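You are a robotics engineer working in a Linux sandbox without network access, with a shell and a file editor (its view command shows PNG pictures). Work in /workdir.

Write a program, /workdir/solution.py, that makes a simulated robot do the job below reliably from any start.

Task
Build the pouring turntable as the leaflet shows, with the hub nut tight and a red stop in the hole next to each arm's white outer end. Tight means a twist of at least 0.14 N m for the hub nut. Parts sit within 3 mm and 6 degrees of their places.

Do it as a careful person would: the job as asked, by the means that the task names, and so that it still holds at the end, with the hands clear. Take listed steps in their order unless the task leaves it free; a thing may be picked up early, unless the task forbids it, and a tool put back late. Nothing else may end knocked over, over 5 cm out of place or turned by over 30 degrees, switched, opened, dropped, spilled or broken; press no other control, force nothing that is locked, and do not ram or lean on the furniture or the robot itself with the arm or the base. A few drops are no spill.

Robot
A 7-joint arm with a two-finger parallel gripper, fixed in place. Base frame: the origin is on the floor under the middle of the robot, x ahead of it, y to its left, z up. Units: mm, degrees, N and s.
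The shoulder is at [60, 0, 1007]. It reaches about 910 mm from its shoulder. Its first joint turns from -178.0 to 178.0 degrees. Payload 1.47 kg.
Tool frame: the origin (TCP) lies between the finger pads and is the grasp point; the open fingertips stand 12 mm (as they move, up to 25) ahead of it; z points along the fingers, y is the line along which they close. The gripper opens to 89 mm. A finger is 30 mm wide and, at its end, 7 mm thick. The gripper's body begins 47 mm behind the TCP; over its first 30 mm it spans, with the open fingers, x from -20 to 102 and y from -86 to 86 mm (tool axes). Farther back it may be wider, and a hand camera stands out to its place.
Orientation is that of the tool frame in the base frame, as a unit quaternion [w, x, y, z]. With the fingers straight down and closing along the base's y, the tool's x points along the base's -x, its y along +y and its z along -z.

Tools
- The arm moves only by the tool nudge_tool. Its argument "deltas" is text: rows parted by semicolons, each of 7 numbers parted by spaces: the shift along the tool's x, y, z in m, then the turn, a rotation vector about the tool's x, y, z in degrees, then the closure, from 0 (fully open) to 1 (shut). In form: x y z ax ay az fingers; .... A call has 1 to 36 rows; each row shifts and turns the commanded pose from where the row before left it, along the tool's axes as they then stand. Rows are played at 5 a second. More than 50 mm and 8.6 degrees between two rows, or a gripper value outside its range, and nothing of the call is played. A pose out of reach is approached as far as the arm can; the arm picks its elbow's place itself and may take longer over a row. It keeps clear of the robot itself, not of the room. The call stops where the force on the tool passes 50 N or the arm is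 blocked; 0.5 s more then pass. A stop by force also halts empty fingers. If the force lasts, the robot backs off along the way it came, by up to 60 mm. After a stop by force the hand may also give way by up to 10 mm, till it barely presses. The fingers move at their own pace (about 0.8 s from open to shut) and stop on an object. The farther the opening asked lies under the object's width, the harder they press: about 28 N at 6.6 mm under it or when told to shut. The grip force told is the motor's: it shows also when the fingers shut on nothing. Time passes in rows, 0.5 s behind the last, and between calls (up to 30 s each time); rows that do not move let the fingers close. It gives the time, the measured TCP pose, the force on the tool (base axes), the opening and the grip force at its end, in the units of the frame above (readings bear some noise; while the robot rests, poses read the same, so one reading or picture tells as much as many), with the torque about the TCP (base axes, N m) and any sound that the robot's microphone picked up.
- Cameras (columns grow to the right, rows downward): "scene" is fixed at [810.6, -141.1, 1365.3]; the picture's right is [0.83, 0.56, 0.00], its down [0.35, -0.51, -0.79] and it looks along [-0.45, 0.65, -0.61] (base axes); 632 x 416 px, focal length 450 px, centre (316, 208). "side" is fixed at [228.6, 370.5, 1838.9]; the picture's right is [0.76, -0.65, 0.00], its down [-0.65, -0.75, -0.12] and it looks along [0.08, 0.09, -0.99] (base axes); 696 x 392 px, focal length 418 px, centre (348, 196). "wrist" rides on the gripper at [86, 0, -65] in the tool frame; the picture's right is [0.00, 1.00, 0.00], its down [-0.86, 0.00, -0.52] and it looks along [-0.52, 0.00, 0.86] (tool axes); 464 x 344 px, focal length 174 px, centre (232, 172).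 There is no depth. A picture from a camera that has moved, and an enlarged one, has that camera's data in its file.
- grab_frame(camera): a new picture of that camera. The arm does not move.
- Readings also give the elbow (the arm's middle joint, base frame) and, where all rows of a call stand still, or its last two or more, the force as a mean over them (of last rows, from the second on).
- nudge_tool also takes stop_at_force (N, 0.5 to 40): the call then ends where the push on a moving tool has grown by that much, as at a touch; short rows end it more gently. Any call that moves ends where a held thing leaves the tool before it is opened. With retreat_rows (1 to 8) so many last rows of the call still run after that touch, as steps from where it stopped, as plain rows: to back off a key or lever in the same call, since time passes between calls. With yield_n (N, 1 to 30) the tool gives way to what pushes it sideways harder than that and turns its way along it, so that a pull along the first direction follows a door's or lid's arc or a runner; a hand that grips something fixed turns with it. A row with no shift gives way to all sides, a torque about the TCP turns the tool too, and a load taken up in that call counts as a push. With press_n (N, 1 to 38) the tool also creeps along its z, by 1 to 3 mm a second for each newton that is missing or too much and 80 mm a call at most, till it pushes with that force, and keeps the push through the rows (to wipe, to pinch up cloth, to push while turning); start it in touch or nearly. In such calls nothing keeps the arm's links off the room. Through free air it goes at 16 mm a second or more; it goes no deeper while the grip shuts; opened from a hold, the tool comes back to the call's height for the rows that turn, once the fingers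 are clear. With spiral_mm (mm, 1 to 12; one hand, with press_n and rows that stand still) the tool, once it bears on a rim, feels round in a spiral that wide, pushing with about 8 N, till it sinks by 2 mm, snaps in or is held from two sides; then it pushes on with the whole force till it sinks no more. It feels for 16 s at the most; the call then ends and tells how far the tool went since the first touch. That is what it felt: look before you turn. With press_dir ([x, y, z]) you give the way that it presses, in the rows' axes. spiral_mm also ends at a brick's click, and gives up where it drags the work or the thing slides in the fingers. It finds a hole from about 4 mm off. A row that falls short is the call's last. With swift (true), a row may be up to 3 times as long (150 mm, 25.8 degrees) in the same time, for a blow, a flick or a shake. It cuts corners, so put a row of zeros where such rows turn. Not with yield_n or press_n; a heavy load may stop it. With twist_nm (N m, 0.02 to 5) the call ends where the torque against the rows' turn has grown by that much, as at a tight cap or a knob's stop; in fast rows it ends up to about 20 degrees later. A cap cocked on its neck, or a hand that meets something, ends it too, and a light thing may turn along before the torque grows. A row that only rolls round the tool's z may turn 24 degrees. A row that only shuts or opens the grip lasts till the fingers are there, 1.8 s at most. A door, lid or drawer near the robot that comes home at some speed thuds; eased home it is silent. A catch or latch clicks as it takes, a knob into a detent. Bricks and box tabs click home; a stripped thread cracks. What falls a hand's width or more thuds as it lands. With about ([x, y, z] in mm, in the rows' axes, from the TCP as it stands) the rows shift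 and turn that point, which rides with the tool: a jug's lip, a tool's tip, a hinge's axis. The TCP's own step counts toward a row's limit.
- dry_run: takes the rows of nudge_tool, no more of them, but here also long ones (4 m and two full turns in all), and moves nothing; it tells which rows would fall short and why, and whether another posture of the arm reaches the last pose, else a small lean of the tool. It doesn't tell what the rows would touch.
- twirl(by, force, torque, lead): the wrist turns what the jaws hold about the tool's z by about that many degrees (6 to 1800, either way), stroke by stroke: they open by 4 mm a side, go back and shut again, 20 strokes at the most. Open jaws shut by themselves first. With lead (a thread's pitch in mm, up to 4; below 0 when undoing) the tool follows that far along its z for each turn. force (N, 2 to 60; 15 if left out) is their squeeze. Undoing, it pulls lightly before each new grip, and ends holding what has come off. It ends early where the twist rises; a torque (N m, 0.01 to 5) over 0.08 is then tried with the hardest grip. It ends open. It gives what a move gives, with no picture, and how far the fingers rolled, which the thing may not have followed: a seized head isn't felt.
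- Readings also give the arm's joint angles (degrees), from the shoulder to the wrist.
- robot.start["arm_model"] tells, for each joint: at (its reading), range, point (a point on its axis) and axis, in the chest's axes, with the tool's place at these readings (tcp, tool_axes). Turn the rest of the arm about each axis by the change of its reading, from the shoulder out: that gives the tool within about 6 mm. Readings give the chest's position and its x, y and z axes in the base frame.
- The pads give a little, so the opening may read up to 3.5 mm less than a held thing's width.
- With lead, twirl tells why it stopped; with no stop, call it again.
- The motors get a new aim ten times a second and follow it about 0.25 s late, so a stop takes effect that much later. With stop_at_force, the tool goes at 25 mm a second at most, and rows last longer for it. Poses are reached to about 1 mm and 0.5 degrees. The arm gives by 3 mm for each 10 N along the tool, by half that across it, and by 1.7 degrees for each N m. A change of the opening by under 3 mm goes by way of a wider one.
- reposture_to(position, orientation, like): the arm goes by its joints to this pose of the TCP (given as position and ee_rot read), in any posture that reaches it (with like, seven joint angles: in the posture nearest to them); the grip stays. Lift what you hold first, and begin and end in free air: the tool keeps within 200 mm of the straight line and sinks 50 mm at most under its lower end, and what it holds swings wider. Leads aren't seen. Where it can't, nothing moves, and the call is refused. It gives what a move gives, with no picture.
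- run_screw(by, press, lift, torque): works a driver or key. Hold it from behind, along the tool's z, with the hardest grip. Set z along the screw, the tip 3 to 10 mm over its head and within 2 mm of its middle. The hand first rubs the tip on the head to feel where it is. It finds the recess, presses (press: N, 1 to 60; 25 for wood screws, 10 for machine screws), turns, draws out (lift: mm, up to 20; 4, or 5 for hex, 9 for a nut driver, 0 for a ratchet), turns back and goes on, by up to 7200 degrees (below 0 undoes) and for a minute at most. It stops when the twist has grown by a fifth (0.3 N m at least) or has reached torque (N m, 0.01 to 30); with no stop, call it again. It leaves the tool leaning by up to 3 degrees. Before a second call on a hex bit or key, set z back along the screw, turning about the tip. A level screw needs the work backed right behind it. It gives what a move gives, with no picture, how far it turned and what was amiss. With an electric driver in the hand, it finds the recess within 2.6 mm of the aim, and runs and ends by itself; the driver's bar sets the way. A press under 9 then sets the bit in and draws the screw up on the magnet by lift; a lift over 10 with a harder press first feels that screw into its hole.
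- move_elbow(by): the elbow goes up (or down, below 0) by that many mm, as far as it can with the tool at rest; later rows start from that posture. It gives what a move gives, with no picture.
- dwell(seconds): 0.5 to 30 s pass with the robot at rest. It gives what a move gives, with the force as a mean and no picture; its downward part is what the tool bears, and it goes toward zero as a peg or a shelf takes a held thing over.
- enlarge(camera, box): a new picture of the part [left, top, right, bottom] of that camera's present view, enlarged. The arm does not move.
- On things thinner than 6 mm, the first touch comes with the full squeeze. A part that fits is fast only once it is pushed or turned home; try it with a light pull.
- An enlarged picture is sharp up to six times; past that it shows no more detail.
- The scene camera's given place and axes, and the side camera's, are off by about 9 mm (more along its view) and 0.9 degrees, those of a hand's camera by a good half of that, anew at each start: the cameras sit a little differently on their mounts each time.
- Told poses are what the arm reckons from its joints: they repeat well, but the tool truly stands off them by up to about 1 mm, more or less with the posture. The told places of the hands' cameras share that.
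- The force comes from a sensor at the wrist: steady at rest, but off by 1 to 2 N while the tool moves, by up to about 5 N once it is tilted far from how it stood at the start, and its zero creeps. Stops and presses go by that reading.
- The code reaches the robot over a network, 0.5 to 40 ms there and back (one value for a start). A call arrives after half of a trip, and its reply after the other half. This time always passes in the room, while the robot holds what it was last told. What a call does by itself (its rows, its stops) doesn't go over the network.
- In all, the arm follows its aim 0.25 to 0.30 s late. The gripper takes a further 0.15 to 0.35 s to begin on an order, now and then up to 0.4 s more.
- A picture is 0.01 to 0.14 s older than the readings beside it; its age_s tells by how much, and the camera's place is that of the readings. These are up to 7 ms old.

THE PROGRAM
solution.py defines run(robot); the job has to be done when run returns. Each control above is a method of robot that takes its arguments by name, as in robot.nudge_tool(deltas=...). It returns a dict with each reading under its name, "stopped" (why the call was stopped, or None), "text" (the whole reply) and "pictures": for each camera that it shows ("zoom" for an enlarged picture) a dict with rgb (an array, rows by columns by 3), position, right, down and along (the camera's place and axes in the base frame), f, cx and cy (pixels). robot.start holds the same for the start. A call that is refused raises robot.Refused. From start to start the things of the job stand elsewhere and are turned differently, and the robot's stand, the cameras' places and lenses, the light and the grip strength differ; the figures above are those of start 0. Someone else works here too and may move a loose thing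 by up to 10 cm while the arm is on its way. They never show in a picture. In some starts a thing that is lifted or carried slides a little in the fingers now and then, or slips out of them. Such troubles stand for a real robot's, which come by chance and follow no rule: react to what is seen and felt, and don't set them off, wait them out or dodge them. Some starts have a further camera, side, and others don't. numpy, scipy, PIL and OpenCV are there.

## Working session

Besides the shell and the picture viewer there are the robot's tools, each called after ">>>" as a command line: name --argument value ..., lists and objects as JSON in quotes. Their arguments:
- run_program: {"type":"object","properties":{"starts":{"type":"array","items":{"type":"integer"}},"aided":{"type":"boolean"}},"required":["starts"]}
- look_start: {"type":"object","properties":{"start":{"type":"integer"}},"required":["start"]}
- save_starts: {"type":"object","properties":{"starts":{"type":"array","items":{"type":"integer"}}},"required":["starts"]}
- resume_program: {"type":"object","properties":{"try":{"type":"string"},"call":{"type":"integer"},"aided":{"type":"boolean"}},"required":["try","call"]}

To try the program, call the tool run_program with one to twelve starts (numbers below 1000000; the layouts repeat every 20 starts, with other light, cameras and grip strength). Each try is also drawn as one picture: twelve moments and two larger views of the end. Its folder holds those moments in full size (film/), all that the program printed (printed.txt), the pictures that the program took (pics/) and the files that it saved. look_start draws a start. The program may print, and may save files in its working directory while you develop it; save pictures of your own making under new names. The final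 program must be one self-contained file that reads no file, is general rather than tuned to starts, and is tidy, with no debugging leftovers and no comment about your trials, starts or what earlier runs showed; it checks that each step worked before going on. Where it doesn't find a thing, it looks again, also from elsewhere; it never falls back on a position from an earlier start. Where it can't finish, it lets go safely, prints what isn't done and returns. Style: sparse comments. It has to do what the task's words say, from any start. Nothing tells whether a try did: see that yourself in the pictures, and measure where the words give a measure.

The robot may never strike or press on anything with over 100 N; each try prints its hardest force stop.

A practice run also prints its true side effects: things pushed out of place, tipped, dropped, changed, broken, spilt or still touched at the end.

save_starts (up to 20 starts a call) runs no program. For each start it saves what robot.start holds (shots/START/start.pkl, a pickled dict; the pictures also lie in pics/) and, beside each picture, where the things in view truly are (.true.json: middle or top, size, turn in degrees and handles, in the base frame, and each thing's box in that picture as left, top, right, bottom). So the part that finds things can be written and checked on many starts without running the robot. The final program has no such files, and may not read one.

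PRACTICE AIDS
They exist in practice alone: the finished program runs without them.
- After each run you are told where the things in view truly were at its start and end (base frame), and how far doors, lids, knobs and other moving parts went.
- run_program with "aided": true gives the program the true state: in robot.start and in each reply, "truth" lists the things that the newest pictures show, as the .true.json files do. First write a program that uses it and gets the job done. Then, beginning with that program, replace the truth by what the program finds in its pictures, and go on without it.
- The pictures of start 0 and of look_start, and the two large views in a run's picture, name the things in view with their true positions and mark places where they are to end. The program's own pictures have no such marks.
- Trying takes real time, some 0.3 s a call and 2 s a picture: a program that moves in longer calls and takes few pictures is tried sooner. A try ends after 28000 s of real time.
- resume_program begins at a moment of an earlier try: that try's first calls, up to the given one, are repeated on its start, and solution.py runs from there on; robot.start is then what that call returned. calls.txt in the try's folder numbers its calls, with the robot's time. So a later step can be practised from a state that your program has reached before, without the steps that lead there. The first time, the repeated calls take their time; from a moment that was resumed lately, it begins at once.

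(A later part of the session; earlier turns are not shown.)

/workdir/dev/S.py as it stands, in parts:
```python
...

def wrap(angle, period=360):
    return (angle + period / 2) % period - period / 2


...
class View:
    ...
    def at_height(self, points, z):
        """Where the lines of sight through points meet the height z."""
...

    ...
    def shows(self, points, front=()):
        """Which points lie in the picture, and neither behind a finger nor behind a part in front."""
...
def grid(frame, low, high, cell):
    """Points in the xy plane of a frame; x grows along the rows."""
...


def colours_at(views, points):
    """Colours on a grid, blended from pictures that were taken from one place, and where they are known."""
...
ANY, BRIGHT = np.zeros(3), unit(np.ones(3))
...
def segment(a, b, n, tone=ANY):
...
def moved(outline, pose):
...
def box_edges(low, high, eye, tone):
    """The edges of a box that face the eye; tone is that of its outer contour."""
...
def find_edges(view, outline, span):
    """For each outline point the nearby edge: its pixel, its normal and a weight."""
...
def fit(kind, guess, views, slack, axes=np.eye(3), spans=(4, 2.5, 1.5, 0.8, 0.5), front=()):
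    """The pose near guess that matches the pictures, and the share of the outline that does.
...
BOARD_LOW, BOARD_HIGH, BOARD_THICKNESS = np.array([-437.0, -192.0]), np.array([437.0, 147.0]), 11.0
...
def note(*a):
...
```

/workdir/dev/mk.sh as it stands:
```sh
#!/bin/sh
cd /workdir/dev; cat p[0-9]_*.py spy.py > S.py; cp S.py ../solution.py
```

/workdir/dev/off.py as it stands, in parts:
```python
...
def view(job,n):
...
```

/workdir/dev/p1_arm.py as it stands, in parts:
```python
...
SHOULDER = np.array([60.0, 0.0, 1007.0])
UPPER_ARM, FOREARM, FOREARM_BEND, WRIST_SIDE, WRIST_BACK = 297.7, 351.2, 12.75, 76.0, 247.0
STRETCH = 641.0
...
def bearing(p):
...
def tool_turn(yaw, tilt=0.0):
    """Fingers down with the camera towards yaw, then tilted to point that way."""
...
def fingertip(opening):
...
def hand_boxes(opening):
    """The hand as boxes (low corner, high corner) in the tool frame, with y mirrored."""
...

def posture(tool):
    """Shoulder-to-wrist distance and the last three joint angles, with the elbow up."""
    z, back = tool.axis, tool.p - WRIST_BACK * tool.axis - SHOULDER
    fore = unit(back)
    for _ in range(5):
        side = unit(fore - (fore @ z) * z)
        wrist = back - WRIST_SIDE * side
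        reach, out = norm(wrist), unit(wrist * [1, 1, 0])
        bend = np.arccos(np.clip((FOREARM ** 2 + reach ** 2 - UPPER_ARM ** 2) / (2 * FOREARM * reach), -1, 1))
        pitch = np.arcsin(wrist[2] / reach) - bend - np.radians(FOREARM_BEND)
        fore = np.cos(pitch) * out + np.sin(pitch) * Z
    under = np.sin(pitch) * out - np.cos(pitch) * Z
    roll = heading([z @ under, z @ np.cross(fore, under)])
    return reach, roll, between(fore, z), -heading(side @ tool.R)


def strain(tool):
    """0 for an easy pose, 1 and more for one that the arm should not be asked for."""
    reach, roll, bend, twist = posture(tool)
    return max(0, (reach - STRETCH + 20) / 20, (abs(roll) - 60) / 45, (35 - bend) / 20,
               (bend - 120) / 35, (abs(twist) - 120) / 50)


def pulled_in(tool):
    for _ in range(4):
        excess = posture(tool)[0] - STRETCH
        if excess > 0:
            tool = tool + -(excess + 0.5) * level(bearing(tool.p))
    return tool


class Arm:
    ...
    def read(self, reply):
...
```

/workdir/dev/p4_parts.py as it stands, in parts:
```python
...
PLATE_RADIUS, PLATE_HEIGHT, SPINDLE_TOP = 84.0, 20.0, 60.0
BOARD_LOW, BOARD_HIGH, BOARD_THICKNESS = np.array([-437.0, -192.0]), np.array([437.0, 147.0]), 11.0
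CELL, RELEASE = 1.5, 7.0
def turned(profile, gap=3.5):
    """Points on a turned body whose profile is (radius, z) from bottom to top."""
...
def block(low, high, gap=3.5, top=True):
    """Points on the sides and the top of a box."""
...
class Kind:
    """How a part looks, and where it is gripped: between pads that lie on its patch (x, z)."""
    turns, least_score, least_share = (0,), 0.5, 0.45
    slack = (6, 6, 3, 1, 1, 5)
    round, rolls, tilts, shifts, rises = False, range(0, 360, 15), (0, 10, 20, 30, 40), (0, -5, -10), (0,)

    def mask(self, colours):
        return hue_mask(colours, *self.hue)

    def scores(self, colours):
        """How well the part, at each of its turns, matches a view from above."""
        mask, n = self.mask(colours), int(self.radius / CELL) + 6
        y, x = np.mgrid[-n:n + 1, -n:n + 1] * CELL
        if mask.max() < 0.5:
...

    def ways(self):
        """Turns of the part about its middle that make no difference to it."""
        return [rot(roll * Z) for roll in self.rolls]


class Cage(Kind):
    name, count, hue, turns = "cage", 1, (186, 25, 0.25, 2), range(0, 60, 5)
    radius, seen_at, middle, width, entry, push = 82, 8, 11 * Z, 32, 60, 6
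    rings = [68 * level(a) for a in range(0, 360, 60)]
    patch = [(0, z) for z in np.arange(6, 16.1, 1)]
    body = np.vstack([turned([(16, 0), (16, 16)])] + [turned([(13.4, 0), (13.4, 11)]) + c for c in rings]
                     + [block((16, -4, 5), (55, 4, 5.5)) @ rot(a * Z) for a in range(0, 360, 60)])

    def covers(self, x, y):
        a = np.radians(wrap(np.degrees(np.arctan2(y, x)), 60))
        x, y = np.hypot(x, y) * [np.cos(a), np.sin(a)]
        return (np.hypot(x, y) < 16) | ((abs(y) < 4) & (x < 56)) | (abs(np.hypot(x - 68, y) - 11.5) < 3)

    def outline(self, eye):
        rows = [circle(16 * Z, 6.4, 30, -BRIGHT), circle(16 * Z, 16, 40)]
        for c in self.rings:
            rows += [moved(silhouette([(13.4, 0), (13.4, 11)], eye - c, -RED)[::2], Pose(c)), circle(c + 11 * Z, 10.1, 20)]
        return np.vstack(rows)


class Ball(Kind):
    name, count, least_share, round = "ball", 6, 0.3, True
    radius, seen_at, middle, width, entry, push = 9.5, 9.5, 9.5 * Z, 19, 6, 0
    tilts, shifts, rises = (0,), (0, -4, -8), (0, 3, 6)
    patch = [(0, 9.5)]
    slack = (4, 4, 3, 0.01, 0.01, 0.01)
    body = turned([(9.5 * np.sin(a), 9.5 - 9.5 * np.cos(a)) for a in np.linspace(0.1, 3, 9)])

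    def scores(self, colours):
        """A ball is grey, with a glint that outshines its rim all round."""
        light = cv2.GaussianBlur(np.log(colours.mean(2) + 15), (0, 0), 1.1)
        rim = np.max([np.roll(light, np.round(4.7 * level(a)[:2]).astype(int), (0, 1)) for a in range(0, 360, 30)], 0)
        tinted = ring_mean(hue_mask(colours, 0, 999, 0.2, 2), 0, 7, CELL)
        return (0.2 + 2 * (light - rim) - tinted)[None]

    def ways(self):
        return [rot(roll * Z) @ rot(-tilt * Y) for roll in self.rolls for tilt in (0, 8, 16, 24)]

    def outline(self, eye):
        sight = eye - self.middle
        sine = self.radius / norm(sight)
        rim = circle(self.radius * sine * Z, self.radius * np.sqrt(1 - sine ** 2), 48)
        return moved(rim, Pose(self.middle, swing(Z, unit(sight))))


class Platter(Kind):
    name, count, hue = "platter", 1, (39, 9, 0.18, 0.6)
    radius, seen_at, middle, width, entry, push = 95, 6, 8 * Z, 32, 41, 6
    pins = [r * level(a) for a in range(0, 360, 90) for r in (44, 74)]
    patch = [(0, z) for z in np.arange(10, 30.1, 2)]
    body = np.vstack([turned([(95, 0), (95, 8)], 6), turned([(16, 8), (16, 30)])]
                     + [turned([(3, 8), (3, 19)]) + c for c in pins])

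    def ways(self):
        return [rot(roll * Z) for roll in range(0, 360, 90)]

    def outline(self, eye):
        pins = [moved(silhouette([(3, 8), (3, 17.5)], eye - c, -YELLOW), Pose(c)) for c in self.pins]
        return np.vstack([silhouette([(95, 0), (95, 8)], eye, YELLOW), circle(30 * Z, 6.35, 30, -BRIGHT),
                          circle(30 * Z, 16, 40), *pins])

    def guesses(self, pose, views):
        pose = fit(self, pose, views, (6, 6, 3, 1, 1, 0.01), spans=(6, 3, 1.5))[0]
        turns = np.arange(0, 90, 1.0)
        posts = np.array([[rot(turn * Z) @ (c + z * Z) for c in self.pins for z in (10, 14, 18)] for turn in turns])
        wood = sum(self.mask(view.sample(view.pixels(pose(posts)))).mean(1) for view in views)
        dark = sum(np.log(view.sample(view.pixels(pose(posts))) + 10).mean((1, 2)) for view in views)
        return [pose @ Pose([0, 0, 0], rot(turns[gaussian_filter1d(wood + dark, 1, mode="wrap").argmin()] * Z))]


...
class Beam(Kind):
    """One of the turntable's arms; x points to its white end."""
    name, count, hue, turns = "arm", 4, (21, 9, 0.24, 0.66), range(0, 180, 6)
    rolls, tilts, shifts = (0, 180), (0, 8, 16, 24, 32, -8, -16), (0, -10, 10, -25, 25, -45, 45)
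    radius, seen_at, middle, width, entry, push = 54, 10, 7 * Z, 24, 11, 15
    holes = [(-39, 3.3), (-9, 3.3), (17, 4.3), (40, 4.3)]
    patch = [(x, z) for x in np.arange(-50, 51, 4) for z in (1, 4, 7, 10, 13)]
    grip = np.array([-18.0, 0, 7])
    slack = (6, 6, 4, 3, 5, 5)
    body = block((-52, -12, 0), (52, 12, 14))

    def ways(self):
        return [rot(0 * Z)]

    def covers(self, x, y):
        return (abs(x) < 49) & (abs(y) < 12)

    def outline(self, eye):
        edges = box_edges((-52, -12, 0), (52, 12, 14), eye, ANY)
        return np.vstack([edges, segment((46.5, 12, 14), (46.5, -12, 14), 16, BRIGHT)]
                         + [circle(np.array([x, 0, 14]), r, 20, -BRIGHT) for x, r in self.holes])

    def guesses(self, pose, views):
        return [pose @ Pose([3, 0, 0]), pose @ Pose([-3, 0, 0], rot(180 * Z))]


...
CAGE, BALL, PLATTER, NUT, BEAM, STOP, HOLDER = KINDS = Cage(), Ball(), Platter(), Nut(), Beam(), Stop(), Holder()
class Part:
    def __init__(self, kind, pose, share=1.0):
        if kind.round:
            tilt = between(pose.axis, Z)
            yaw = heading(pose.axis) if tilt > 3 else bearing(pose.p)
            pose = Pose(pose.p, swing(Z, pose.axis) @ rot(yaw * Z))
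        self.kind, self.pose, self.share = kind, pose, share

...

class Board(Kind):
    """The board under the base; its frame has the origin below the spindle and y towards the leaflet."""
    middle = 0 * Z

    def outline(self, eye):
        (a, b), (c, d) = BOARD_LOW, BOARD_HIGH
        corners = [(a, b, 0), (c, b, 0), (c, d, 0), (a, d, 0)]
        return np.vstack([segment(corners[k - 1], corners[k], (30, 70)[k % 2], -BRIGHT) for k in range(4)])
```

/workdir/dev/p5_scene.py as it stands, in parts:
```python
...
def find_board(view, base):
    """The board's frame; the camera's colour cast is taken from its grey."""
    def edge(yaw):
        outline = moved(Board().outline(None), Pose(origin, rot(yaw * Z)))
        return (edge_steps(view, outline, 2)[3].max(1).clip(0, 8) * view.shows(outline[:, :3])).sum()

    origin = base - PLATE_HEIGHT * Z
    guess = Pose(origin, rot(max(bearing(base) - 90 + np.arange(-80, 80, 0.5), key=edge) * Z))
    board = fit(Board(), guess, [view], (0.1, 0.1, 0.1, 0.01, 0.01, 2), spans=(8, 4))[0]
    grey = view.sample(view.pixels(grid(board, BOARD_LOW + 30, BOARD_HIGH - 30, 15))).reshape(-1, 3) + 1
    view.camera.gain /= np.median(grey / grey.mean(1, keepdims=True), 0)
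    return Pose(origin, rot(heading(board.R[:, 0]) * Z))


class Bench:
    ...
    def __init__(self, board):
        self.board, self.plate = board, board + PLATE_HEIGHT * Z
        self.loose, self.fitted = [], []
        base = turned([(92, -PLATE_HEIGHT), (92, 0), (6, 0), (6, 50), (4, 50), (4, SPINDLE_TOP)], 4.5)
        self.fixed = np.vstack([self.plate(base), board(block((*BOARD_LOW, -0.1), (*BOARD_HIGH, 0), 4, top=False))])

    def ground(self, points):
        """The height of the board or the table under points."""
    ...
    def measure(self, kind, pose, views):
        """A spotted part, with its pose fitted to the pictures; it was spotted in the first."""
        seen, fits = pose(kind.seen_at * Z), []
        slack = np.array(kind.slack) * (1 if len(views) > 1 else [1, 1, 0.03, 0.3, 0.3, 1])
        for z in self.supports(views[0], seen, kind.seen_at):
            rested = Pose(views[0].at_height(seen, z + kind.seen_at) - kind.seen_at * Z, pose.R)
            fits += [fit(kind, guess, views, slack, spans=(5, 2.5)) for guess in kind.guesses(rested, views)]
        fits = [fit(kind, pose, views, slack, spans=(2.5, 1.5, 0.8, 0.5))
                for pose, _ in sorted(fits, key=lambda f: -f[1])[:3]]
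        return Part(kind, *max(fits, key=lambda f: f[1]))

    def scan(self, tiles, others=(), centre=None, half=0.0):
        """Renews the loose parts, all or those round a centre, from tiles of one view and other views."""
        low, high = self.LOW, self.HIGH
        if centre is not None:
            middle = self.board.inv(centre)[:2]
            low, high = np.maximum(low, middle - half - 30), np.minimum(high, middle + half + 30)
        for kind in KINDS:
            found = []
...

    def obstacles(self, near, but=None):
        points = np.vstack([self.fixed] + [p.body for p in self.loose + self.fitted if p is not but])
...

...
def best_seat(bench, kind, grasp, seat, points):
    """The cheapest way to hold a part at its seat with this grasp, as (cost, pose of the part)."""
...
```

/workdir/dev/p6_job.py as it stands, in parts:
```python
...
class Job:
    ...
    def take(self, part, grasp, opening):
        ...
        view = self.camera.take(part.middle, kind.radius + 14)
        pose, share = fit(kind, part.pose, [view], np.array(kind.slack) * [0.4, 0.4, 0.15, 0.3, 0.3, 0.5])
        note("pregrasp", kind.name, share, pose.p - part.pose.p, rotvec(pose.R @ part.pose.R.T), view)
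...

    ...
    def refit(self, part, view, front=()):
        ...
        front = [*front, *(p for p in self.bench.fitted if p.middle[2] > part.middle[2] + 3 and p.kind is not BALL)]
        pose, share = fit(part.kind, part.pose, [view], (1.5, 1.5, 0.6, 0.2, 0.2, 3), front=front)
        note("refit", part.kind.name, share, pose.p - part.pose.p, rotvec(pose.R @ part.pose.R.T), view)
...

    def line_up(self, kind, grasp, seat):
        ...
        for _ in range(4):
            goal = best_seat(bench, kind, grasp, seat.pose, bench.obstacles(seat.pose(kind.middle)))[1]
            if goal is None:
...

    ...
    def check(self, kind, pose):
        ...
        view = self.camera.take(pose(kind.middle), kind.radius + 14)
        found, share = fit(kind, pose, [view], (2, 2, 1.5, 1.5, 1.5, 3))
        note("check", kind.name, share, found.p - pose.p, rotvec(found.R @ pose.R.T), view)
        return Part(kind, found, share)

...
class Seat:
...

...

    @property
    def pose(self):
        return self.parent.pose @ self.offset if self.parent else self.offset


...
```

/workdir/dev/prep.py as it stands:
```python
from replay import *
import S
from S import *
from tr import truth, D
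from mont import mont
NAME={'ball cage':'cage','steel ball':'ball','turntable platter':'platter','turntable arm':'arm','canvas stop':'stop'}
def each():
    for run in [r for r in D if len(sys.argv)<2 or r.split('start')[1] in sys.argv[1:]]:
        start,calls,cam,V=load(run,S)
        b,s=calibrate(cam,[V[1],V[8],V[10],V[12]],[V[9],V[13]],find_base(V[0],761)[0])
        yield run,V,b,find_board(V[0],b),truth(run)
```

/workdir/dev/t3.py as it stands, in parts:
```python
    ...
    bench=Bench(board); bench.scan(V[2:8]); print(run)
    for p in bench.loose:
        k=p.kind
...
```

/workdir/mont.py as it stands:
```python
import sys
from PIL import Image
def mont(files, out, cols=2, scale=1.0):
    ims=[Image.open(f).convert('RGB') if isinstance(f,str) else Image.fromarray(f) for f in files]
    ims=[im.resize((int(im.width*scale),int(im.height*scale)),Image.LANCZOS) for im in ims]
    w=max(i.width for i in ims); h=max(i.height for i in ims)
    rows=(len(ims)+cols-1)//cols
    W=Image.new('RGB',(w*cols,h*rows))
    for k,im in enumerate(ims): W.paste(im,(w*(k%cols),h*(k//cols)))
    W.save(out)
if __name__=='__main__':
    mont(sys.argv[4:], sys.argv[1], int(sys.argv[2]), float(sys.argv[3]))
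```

View /tmp/a.png

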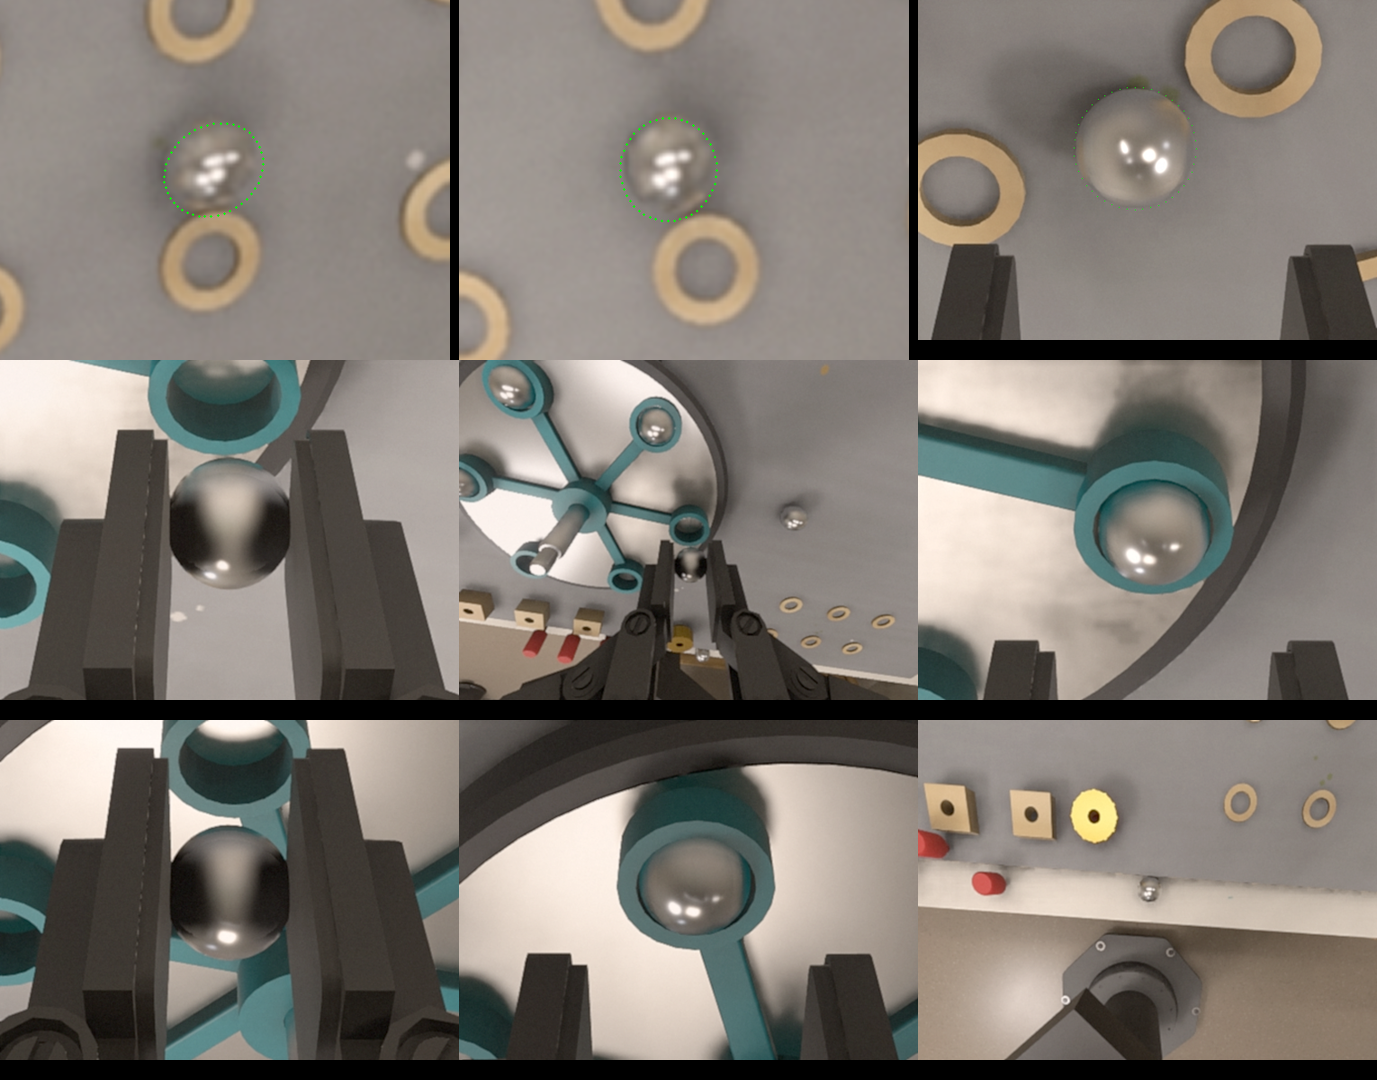

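```bash
cd /workdir/dev && cat > p0_head.py <<'E'
"""Builds the pouring turntable, guided by the wrist camera. Units: mm, degrees, N."""
from functools import cached_property
from itertools import product

import cv2
import numpy as np
from scipy.ndimage import gaussian_filter1d
from scipy.spatial.transform import Rotation

X, Y, Z = np.eye(3)


class Trouble(Exception):
    """A step did not work out."""


def norm(v):
    return np.linalg.norm(v, axis=-1)


def unit(v):
    return v / np.maximum(norm(v), 1e-9)[..., None]


def dot(a, b):
    return (a * b).sum(-1)


def rot(degrees):
    return cv2.Rodrigues(np.radians(np.asarray(degrees, float)))[0]


def rotvec(R):
    return Rotation.from_matrix(R).as_rotvec(degrees=True)


def heading(v):
    return np.degrees(np.arctan2(v[..., 1], v[..., 0]))


def level(yaw):
    return rot(yaw * Z)[:, 0]


def wrap(angle):
    return (angle + 180) % 360 - 180


def between(a, b):
    return np.degrees(np.arctan2(norm(np.cross(a, b)), dot(a, b)))


def swing(a, b):
    """The shortest turn that takes direction a to b."""
    axis = np.cross(a, b)
    if norm(axis) < 1e-9:
        axis = np.cross(a, X if abs(a[0]) < 0.9 else Y)
    return rot(unit(axis) * between(a, b))


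class Pose:
    """A place and an orientation, or an array of them."""

    def __init__(self, p, R=np.eye(3)):
        self.p, self.R = np.array(p, float), R

    @staticmethod
    def stack(poses):
        return Pose([pose.p for pose in poses], np.array([pose.R for pose in poses]))

    def __getitem__(self, index):
        return Pose(self.p[index], self.R[index])

    def __matmul__(self, other):
        return Pose(self.p + dot(self.R, other.p[..., None, :]), self.R @ other.R)

    def __call__(self, points):
        return points @ self.R.swapaxes(-1, -2) + (self.p if self.p.ndim == 1 else self.p[..., None, :])

    def __add__(self, shift):
        return Pose(self.p + shift, self.R)

    @property
    def inv(self):
        back = self.R.swapaxes(-1, -2)
        return Pose(-dot(back, self.p[..., None, :]), back)

    @property
    def axis(self):
        return self.R[..., 2]


def turned_about(point, R):
    return Pose(point - R @ point, R)


E
python3 - <<'E'
s=open('p1_arm.py').read()
a=s.index('def posture(tool):'); b=s.index('def pulled_in(')
s=s[:a]+'''def posture(tool):
    """Shoulder-to-wrist distance and the last three joint angles, with the elbow up."""
    z, back = tool.axis, tool.p - WRIST_BACK * tool.axis - SHOULDER
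    fore = unit(back)
    for _ in range(5):
        side = unit(fore - dot(fore, z)[..., None] * z)
        wrist = back - WRIST_SIDE * side
        reach, out = norm(wrist), unit(wrist * [1, 1, 0])
        bend = np.arccos(np.clip((FOREARM ** 2 + reach ** 2 - UPPER_ARM ** 2) / (2 * FOREARM * reach), -1, 1))
        pitch = (np.arcsin(wrist[..., 2] / reach) - bend - np.radians(FOREARM_BEND))[..., None]
        fore = np.cos(pitch) * out + np.sin(pitch) * Z
    under = np.sin(pitch) * out - np.cos(pitch) * Z
    roll = np.degrees(np.arctan2(dot(z, np.cross(fore, under)), dot(z, under)))
    return reach, roll, between(fore, z), -heading((side[..., None] * tool.R).sum(-2))


def strain(tool):
    """0 for an easy pose, 1 and more for one that the arm should not be asked for."""
    reach, roll, bend, twist = posture(tool)
    return np.max([0 * reach, (reach - STRETCH + 20) / 20, (abs(roll) - 60) / 45, (30 - bend) / 15,
                   (bend - 120) / 35, (abs(twist) - 120) / 50], 0)


'''+s[b:]
open('p1_arm.py','w').write(s)

s=open('p4_parts.py').read()
a=s.index('    @property\n    def grip(self):'); b=s.index('class Cage(Kind)')
s=s[:a]+'''    @cached_property
    def grip(self):
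        return np.mean(self.patch, 0)[1] * Z

    @cached_property
    def holds(self):
        """Poses of the tool on the part, before any roll, and their costs."""
        patch, tip = np.array([(x, 0, z) for x, z in self.patch]), fingertip(self.width)
        choices = np.array(list(product(self.tilts, self.shifts, (0, 1.5, 3, 4.5, 6, 7.5, 9, 12))))
        tools = Pose.stack([Pose(self.grip, tool_turn(0, tilt)) @ Pose([-shift, 0, depth - tip])
                            for tilt, shift, depth in choices])
        q = tools.inv(patch)
        cover = (np.minimum(15 - abs(q[..., 0]), tip - q[..., 2]) / self.bite).clip(0, 1).sum(1)
        cover /= cover.max()
        return tools[cover > 0.25], (2.5 * (1 - cover) ** 2 + 0.006 * abs(choices[:, 1]))[cover > 0.25]

    def turned_by(self, rolls):
        return Pose.stack([turned_about(self.grip, rot(roll * Z) @ rot(-lean * Y)) for roll in rolls for lean in self.leans])


'''+s[b:]
s=s.replace('''    """How a part looks, and where it is gripped: between pads that lie on its patch (x, z)."""
    turns, least_score, least_share = (0,), 0.5, 0.45
    slack = (6, 6, 3, 1, 1, 5)
    round, rolls, tilts, shifts, rises = False, range(0, 360, 15), (0, 10, 20, 30, 40), (0, -5, -10), (0,)
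''','''    """How a part looks, how the pads may lie on its patch (x, z), and how it goes home."""
    turns, least_score, least_share, slack = (0,), 0.5, 0.45, (6, 6, 0.05, 1, 1, 5)
    tilts, shifts, leans, bite = (0, 10, 20, 30, 40), (0, -5, -10), (0,), 2
    rolls = seat_rolls = range(0, 360, 10)
    round, rises = False, (0,)
''')
s=s.replace('''    def ways(self):
        return [rot(roll * Z) @ rot(-tilt * Y) for roll in self.rolls for tilt in (0, 8, 16, 24)]

''','').replace('''    def ways(self):
        return [rot(0 * Z)]

''','').replace('''    def ways(self):
        return [rot(roll * Z) for roll in range(0, 360, 90)]

''','')
s=s.replace("    tilts, shifts, rises = (0,), (0, -4, -8), (0, 3, 6)\n","    tilts, shifts, leans, bite, rises = (0,), (0, -4, 4, -8, 8), (0, 8, -8, 16, -16, 24), 7, (0, 3, 6)\n")
s=s.replace("slack = (4, 4, 3, 0.01, 0.01, 0.01)","slack = (4, 4, 0.05, 0.01, 0.01, 0.01)")
s=s.replace("    pins = [r * level(a)","    seat_rolls = range(0, 360, 90)\n    pins = [r * level(a)")
s=s.replace("    rolls, tilts, shifts = (0, 180), (0, 8,","    rolls, seat_rolls = (0, 180), (0,)\n    tilts, shifts = (0, 8,")
s=s.replace("(6, 6, 3, 1, 1, 0.01), spans","(6, 6, 0.05, 0.1, 0.1, 0.01), spans")
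s=s.replace('''        if kind.round:
            tilt = between(pose.axis, Z)
            yaw = heading(pose.axis) if tilt > 3 else bearing(pose.p)
            pose = Pose(pose.p, swing(Z, pose.axis) @ rot(yaw * Z))
''','''        if kind.round:
            pose = Pose(pose.p, swing(Z, pose.axis) @ rot(heading(pose.axis) * Z))
''')
open('p4_parts.py','w').write(s)

s=open('p5_scene.py').read()
a=s.index('    def obstacles(self')
s=s[:a]+'''    def obstacles(self, but=None):
        return np.vstack([self.fixed] + [p.body for p in self.loose + self.fitted if p is not but])

    def clearance(self, tools, points, width, opening):
        """The least gaps round hands that shut from opening to width: to points, the ground and the leaflet."""
        boxes, gaps = hand_boxes(opening), np.full(len(tools.p), 8.0)
        boxes[:2, 0, 1], boxes[0, 1, 2] = width / 2, fingertip(width)
        for (low, high), spare in zip(boxes, (0, 0, 1, 2, 3, 5, 6, 8, 10)):
            corners = tools(np.array(list(product(*zip([low[0], -high[1], low[2]], high)))))
            q = self.board.inv(corners)
            room = np.minimum(corners[..., 2] - self.ground(corners), 170 + 0.3 * q[..., 2] - q[..., 1])
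            gaps = np.minimum(gaps, room.min(1) - spare)
            free = gaps > 0
            if not free.any():
                break
            near = (points > corners[free].min((0, 1)) - spare - 8) & (points < corners[free].max((0, 1)) + spare + 8)
            if near.all(1).any():
                q = tools[free].inv(points[near.all(1)])
                q[..., 1] = abs(q[..., 1])
                gaps[free] = np.minimum(gaps[free], norm(np.maximum(low - q, q - high).clip(0)).min(1) - spare)
        return gaps


# ---------------------------------------------------------------- choosing a grasp

def pose_cost(tools):
    tilt, hard = between(tools.axis, -Z), strain(tools)
    cost = 0.15 * (tilt / 30) ** 2 + 1.5 * hard ** 2 + 0.05 * (wrap(heading(tools.R[..., 0]) - bearing(tools.p)) / 90) ** 2
    return np.where((tilt < 62) & (hard < 1), cost, np.inf)


def with_gaps(bench, tools, costs, points, width, opening, bound):
    """The costs of poses with those of their tight gaps added; infinite from the bound on."""
    total, worth = np.full(len(costs), np.inf), costs < bound
    if worth.any():
        gaps = bench.clearance(tools[worth], points, width, opening)
        total[worth] = costs[worth] + np.where(gaps > 0.3, np.exp((1 - gaps.clip(0)) / 1.1), np.inf)
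    return total


def seatings(kind, seat):
    """The poses in which a part may be let go at its seat, and their costs."""
    poses = seat @ kind.turned_by(kind.seat_rolls)
    rises = np.repeat(kind.rises, len(poses.p))
    return poses[np.tile(np.arange(len(poses.p)), len(kind.rises))] + rises[:, None] * Z, 0.1 * rises


def best_seating(bench, kind, grasp, seat):
    poses, costs = seatings(kind, seat)
    tools = poses @ grasp
    costs = with_gaps(bench, tools, costs + pose_cost(tools), bench.obstacles(), kind.width, kind.width + RELEASE, np.inf)
    return poses[costs.argmin()] if costs.min() < np.inf else None


def plan_grasp(bench, part, seat):
    """The cheapest (cost, grasp, opening) that takes the part from where it is to the seat."""
    kind, points, best = part.kind, bench.obstacles(but=part), (np.inf, None, None)
    rolls = np.array(kind.rolls, float)
    if kind.round and between(part.pose.axis, Z) < 8:
        rolls += heading(bench.board.R[:, 0]) - heading(part.pose.R[:, 0])
    (holds, hold_costs), turns, (poses, rise_costs) = kind.holds, kind.turned_by(rolls), seatings(kind, seat)
    if len(kind.seat_rolls) < len(kind.rolls):
        holds, hold_costs = turns[:, None] @ holds, np.tile(hold_costs, len(rolls))
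        holds, turns = Pose(holds.p.reshape(-1, 3), holds.R.reshape(-1, 3, 3)), kind.turned_by([0])
    grasps, places = turns @ holds[:, None], poses @ holds[:, None]
    picks = part.pose @ grasps
    pick_costs, place_costs = pose_cost(picks) + hold_costs[:, None], pose_cost(places) + rise_costs
    least = pick_costs.min(1) + place_costs.min(1)
    points = points[(norm(points - part.middle) < 230) | (norm(points - seat.p) < 230)]
    for k in np.argsort(least):
        if least[k] + 0.02 >= best[0]:
            break
        own = kind.body[abs(holds[k].inv(kind.body)[:, 1]) > kind.width / 2 + 3]
        around, placing = np.vstack([points, part.pose(own)]), None
        for play, extra in ((13, 0), (7, 0.25)):
            costs = with_gaps(bench, picks[k], pick_costs[k] + extra, around, kind.width, kind.width + play,
                              best[0] - place_costs[k].min())
            if costs.min() < np.inf and placing is None:
                placing = with_gaps(bench, places[k], place_costs[k], points, kind.width, kind.width + RELEASE,
                                    best[0] - pick_costs[k].min()).min()
            if placing is not None and costs.min() + placing < best[0]:
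                best = (costs.min() + placing, grasps[k, costs.argmin()], kind.width + play)
    return best


'''
s=s.replace("own = kind.body[abs(holds[k].inv(kind.body)[:, 1]) > kind.width / 2 + 3]\n        around, placing = np.vstack([points, part.pose(own)]), None","placing = None")
s=s.replace("    points = points[(norm(points - part.middle) < 230) | (norm(points - seat.p) < 230)]\n","""    points = points[(norm(points - part.middle) < 230) | (norm(points - seat.p) < 230)]
    around = np.vstack([points, part.pose(kind.body[norm(kind.body[:, :2]) > 19 if kind in (CAGE, PLATTER) else []])])
""")
s=s.replace('''        slack = np.array(kind.slack) * (1 if len(views) > 1 else [1, 1, 0.03, 0.3, 0.3, 1])
''','''        slack = np.array(kind.slack) * (1 if len(views) > 1 else [1, 1, 0.03, 0.1, 0.1, 1])
''')
s=s.replace('''        return Part(kind, *max(fits, key=lambda f: f[1]))
''','''        pose, share = max(fits, key=lambda f: f[1])
        body = pose(kind.body)
        lift = (body[:, 2] - self.ground(body)).min()
        if abs(lift) < 3.5:
            middle = pose(kind.middle)
            pose += views[0].at_height(middle, middle[2] - lift) - middle
        return Part(kind, pose, share)
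''')
open('p5_scene.py','w').write(s)
s=open('p6_job.py').read()
s=s.replace("goal = best_seat(bench, kind, grasp, seat.pose, bench.obstacles(seat.pose(kind.middle)))[1]","goal = best_seating(bench, kind, grasp, seat.pose)")
open('p6_job.py','w').write(s)
E
./mk.sh; python3 t3.py 0 12 2
```

```text
Traceback (most recent call last):
  File "/workdir/dev/t3.py", line 4, in <module>
    bench=Bench(board); bench.scan(V[2:8]); print(run)
                        ~~~~~~~~~~^^^^^^^^
  File "/workdir/dev/S.py", line 867, in scan
    for pose, score in self.spot(kind, tiles, low, high):
                       ~~~~~~~~~^^^^^^^^^^^^^^^^^^^^^^^^
  File "/workdir/dev/S.py", line 827, in spot
    scores = kind.scores(colours)
  File "/workdir/dev/S.py", line 571, in scores
    inside = self.covers(*np.moveaxis(np.stack([x, y, x], -1) @ rot(turn * Z), -1, 0)[:2]).astype(np.uint8)
             ~~~~~~~~~~~^^^^^^^^^^^^^^^^^^^^^^^^^^^^^^^^^^^^^^^^^^^^^^^^^^^^^^^^^^^^^^^^^^
  File "/workdir/dev/S.py", line 612, in covers
    a = np.radians(wrap(np.degrees(np.arctan2(y, x)), 60))
                   ~~~~^^^^^^^^^^^^^^^^^^^^^^^^^^^^^^^^^^
TypeError: wrap() takes 1 positional argument but 2 were given
```

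```bash
cd /workdir/dev && python3 - <<'E'
s=open('p0_head.py').read()
s=s.replace("def wrap(angle):\n    return (angle + 180) % 360 - 180","def wrap(angle, period=360):\n    return (angle + period / 2) % period - period / 2")
open('p0_head.py','w').write(s)
E
./mk.sh; sed -i 's/for p in bench.loose:/for p in bench.loose:\n        if p.kind is BALL and p.middle[2]>745: continue/' t3.py; python3 t3.py 0 12 2
```

```text
006_start0
   cage 0.76 0.3s 45 [ 0.   0.  21.6] 0 [615.8   0.   61.8  -1.2]
   platter 0.59 0.1s 45 [-10.    0.   18.6] 30 [615.2  19.5  29.1 -33.6]
   hub nut 0.10 0.0s 43 [ 0.   0.  18.7] 0 [442.6  -5.6  36.   -3.9]
   arm 0.80 0.1s 37 [10.   0.  20.4] 0 [506.3   0.7  43.1  34.8]
   arm 0.89 0.1s 37 [ 0.   0.  23.4] 8 [612.5   7.3  54.4 -54.9]
   arm 1.54 0.1s 37 [10.   0.  20.4] 0 [ 552.5    0.7   49.3 -150.5]
   arm 0.79 0.1s 37 [10.   0.  20.4] 0 [579.7   0.9  53.5  42.8]
   stop 0.25 0.1s 29 [-10.   0.  13.] 20 [444.3 -33.2  31.   94.7]
   stop 0.21 0.1s 29 [ 0. -0. 16.] 20 [389.1 -36.2  30.  106.9]
   stop 0.71 0.2s 29 [-10.   0.  22.] 20 [394.7 -34.1  28.9  91.1]
   stop 2.56 0.1s 29 [ 5.  0. 25.] 60 [603.6   4.5  90.6   7.4]
006_start2
   cage 0.76 0.3s 45 [ 0.   0.  21.6] 0 [468.8   0.   39.7   0.8]
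   ball inf 0.0s
   platter 0.38 0.4s 45 [-0.   0.  18.6] 10 [624.7  -0.7  53.2   3.8]
   hub nut 0.13 0.0s 43 [ 0.   0.  18.7] 0 [303.1  -2.8  27.3 -57.7]
   arm 0.62 0.1s 37 [ 0.   0.  20.4] 0 [434.3   0.3  35.4  41.1]
   arm 0.60 0.1s 37 [ 0.   0.  20.4] 0 [473.3   1.   39.2  45. ]
   arm 0.74 0.1s 37 [-10.    0.   20.4] 0 [ 516.4    0.6   44.1 -118.8]
   arm 0.60 0.1s 37 [ 0.   0.  20.4] 0 [561.4   0.7  51.1 -12.4]
   stop 0.13 0.1s 29 [10.  0. 13.] 0 [315.9   0.7  30.9  56.8]
   stop 0.02 0.0s 29 [ 0.  0. 13.] 0 [441.6   5.8  36.6  -2. ]
   stop 0.39 0.1s 29 [10.  0. 16.] 20 [365.8  -4.8  52.8  11.3]
   stop 0.11 0.1s 29 [10.  0. 13.] 0 [313.    2.2  28.7  31.6]
006_start12
   cage 0.79 0.3s 45 [ 0.   0.  21.6] 0 [623.3   0.   63.9  40.5]
   ball 0.38 0.2s 32 [ 8.  0. 19.] 8 [341.5   3.8  35.6  12.7]
   platter 0.42 0.4s 45 [-10.    0.   18.6] 20 [609.   14.1  40.3 -36.8]
   hub nut 0.10 0.0s 43 [ 0.   0.  18.7] 0 [394.9  -7.7  34.8 -60. ]
   arm 0.62 0.1s 37 [10.   0.  20.4] 0 [425.3   1.   34.6  38.5]
   arm 0.63 0.1s 37 [ 0.   0.  20.4] 0 [604.9  -0.1  58.5 -69.6]
   arm 0.58 0.1s 37 [ 0.   0.  20.4] 0 [509.6   1.1  43.4  41.1]
   arm 0.57 0.1s 37 [ 0.   0.  20.4] 0 [549.5   1.1  48.7  44.9]
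   stop 0.12 0.0s 29 [-5.  0. 13.] 10 [366.7 -20.2  31.5  89.7]
   stop 0.15 0.1s 29 [ 0. -0. 13.] 10 [410.1  11.2  44.   22.9]
   stop 0.15 0.1s 29 [ 0.  0. 13.] 10 [382.    8.7  43.3  17.3]
   stop 0.47 0.1s 29 [10.   0.  17.5] 20 [330.4  59.9  29.9  42.9]
```

```bash
cd /workdir/dev && cat > t4.py <<'E'
from prep import *
for run,V,b,board,T in each():
    B=Pose(board.p,rot(-45*Z)); out=[]
    (a,bb),(c,d)=BOARD_LOW,BOARD_HIGH
    for p,q,n in (((-400,bb,0),(-100,bb,0),Y),((100,bb,0),(400,bb,0),Y),((c,bb+20,0),(c,d-20,0),X),((400,d,0),(100,d,0),Y),((-100,d,0),(-400,d,0),Y),((a,d-20,0),(a,bb+20,0),X)):
        o=moved(segment(p,q,40,-BRIGHT),B); r=[]
        for v in V[2:8]:
            k=v.shows(o[:,:3])
            if k.sum()<5: continue
            uv,_,w=find_edges(v,o[k],8)
            ray=np.c_[(uv-v.centre)/v.f,np.ones(len(uv))]; P=B.inv(v.at_height(v.pose(ray*100),B.p[2]))
            r+=list((P@n)[w>0.9])
        out.append(np.median(r) if r else np.nan)
    balls=[B.inv(np.array(t['centre']))[:2].round(1).tolist() for t in T if t['name']=='steel ball' and t['centre'][2]<745]
    print(run,np.array(out),round(heading(board.R[:,0]),2),B.inv(V[2].pose.p)[:2].round(),balls)
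E
python3 t4.py
```

```text
006_start0 [-189.2 -190.   438.6  148.9  149.9 -439.6] -45.13 [  24. -134.] []
006_start1 [-189.8 -189.1  438.9  150.2  149.1 -438.1] -44.64 [ -26. -118.] [[289.9, -200.7]]
006_start2 [-189.1 -189.5  439.   149.6  149.5 -437.8] -45.05 [-49. -59.] [[335.8, -200.1], [142.0, -198.6]]
006_start3 [-190.1 -189.5  438.6  149.7  149.5 -439.7] -44.99 [   1. -131.] []
005_start6 [-189.1 -190.4  438.1  148.9  150.3 -439.8] -45.3 [  -6. -171.] [[76.0, -210.9]]
006_start7 [-189.7 -189.2  438.6  150.3  149.6 -439. ] -44.82 [ -6. -76.] []
005_start8 [-190.4 -189.2  439.8  150.5  148.7 -438.4] -44.75 [ -26. -170.] [[371.0, -216.3]]
006_start9 [-189.3 -189.7  439.1  149.7  149.8 -438.5] -45.01 [ -5. -16.] [[53.7, -204.3], [202.9, -200.7]]
006_start11 [-189.4 -189.7  439.3  149.9  150.  -438.8] -45.14 [-23. -52.] [[132.3, -200.3]]
006_start12 [-190.3 -189.   438.3  150.4  149.2 -439.3] -44.87 [ 52. -84.] [[52.4, -203.2]]
005_start13 [-190.4 -189.4  439.9  150.7  148.7 -438.7] -44.8 [-59. -98.] [[210.3, -201.2]]
006_start15 [-189.9 -189.5  438.6  149.8  149.8 -439.7] -45.01 [ -22. -123.] [[348.9, -209.9], [261.2, -205.6]]
006_start16 [-190.8 -189.2  439.1  150.5  148.9 -439.4] -44.82 [ 12. -38.] [[152.7, -200.0]]
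006_start18 [-191.6 -188.9  440.4  151.2  146.6 -437.3] -44.53 [-13. -38.] [[280.3, -215.4]]
006_start19 [-189.7 -189.   438.4  150.   149.5 -438.5] -44.92 [ 29. -23.] [[222.0, -200.6]]
```

```bash
cd /workdir/dev && python3 - <<'E'
s=open('p4_parts.py').read()
s=s.replace("np.array([-437.0, -192.0]), np.array([437.0, 147.0])","np.array([-439.5, -189.7]), np.array([439.5, 149.8])")
a=s.index('class Board(Kind):')
s=s[:a]+'''class Board(Kind):
    """The board under the base; its frame has the origin below the spindle and y towards the leaflet."""
    middle = 0 * Z

    def outline(self, eye):
        edges = box_edges((*BOARD_LOW, -BOARD_THICKNESS), (*BOARD_HIGH, 0), eye, -BRIGHT)
        return edges[edges[:, 6:].any(1)][::2]


BOARD = Board()


'''
s=s.replace("(0,), (0, -4, 4, -8, 8), (0, 8, -8, 16, -16, 24), 7","(0,), (0, -4, 4, -7, 7, -9, 9), range(-24, 25, 8), 7")
open('p4_parts.py','w').write(s)
s=open('p5_scene.py').read()
s=s.replace('''        outline = moved(Board().outline(None), Pose(origin, rot(yaw * Z)))
''','''        pose = Pose(origin, rot(yaw * Z))
        outline = moved(BOARD.outline(pose.inv(view.pose.p))[::2], pose)
''').replace("fit(Board(), guess","fit(BOARD, guess")
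s=s.replace('''        base = turned([(92, -PLATE_HEIGHT), (92, 0), (6, 0), (6, 50), (4, 50), (4, SPINDLE_TOP)], 4.5)
        self.fixed = np.vstack([self.plate(base), board(block((*BOARD_LOW, -0.1), (*BOARD_HIGH, 0), 4, top=False))])
''','''        self.base = self.plate(turned([(92, -PLATE_HEIGHT), (92, 0), (6, 0), (6, 50), (4, 50), (4, SPINDLE_TOP)], 4.5))
        self.rim = block((*BOARD_LOW, -4), (*BOARD_HIGH, 0), 3, top=False)
''')
s=s.replace("np.vstack([self.fixed] + [","np.vstack([self.base, self.board(self.rim)] + [")
s=s.replace('''        low, high = self.LOW, self.HIGH
''','''        low, high = self.LOW, self.HIGH
        board, share = fit(BOARD, self.board, [*tiles, *others], (0.5, 0.5, 0.01, 0.001, 0.001, 0.3), spans=(3, 1.5))
        if share > 0.5:
            self.board = board
''')
open('p5_scene.py','w').write(s)
s=open('p6_job.py').read()
s=s.replace('''        found, share = fit(kind, pose, [view], (2, 2, 1.5, 1.5, 1.5, 3))
''','''        found, share = fit(kind, pose, [view], (2, 2, 0.05 if kind is BALL else 1.5, 1.5, 1.5, 3))
        points = grid(pose + kind.seen_at * Z, (-21, -21), (22, 22), CELL)
        if kind is BALL: note("glint", BALL.scores(colours_at([view], points)[0])[0, 10:19, 10:19].max())
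''')
s=s.replace("pose, share = fit(part.kind, part.pose, [view], (1.5, 1.5, 0.6, 0.2, 0.2, 3), front=front)","pose, share = fit(part.kind, part.pose, [view], (1.5, 1.5, 0.3, 0.02, 0.02, 3), front=front)")
s=s.replace("np.array(kind.slack) * [0.4, 0.4, 0.15, 0.3, 0.3, 0.5])","np.array(kind.slack) * [0.4, 0.4, 0.05, 0.1, 0.1, 0.5])")
open('p6_job.py','w').write(s)
E
./mk.sh; python3 t3.py 2 | head -4
```

```text
006_start2
   cage 0.76 0.3s 45 [ 0.   0.  21.6] 0 [468.8   0.   39.7   0.8]
   ball 0.35 0.2s 32 [ 9. -0. 19.] 8 [280.2   0.9  32.2   2.8]
   platter 0.38 0.5s 45 [-0.   0.  18.6] 10 [624.7  -0.7  53.2   3.8]
```

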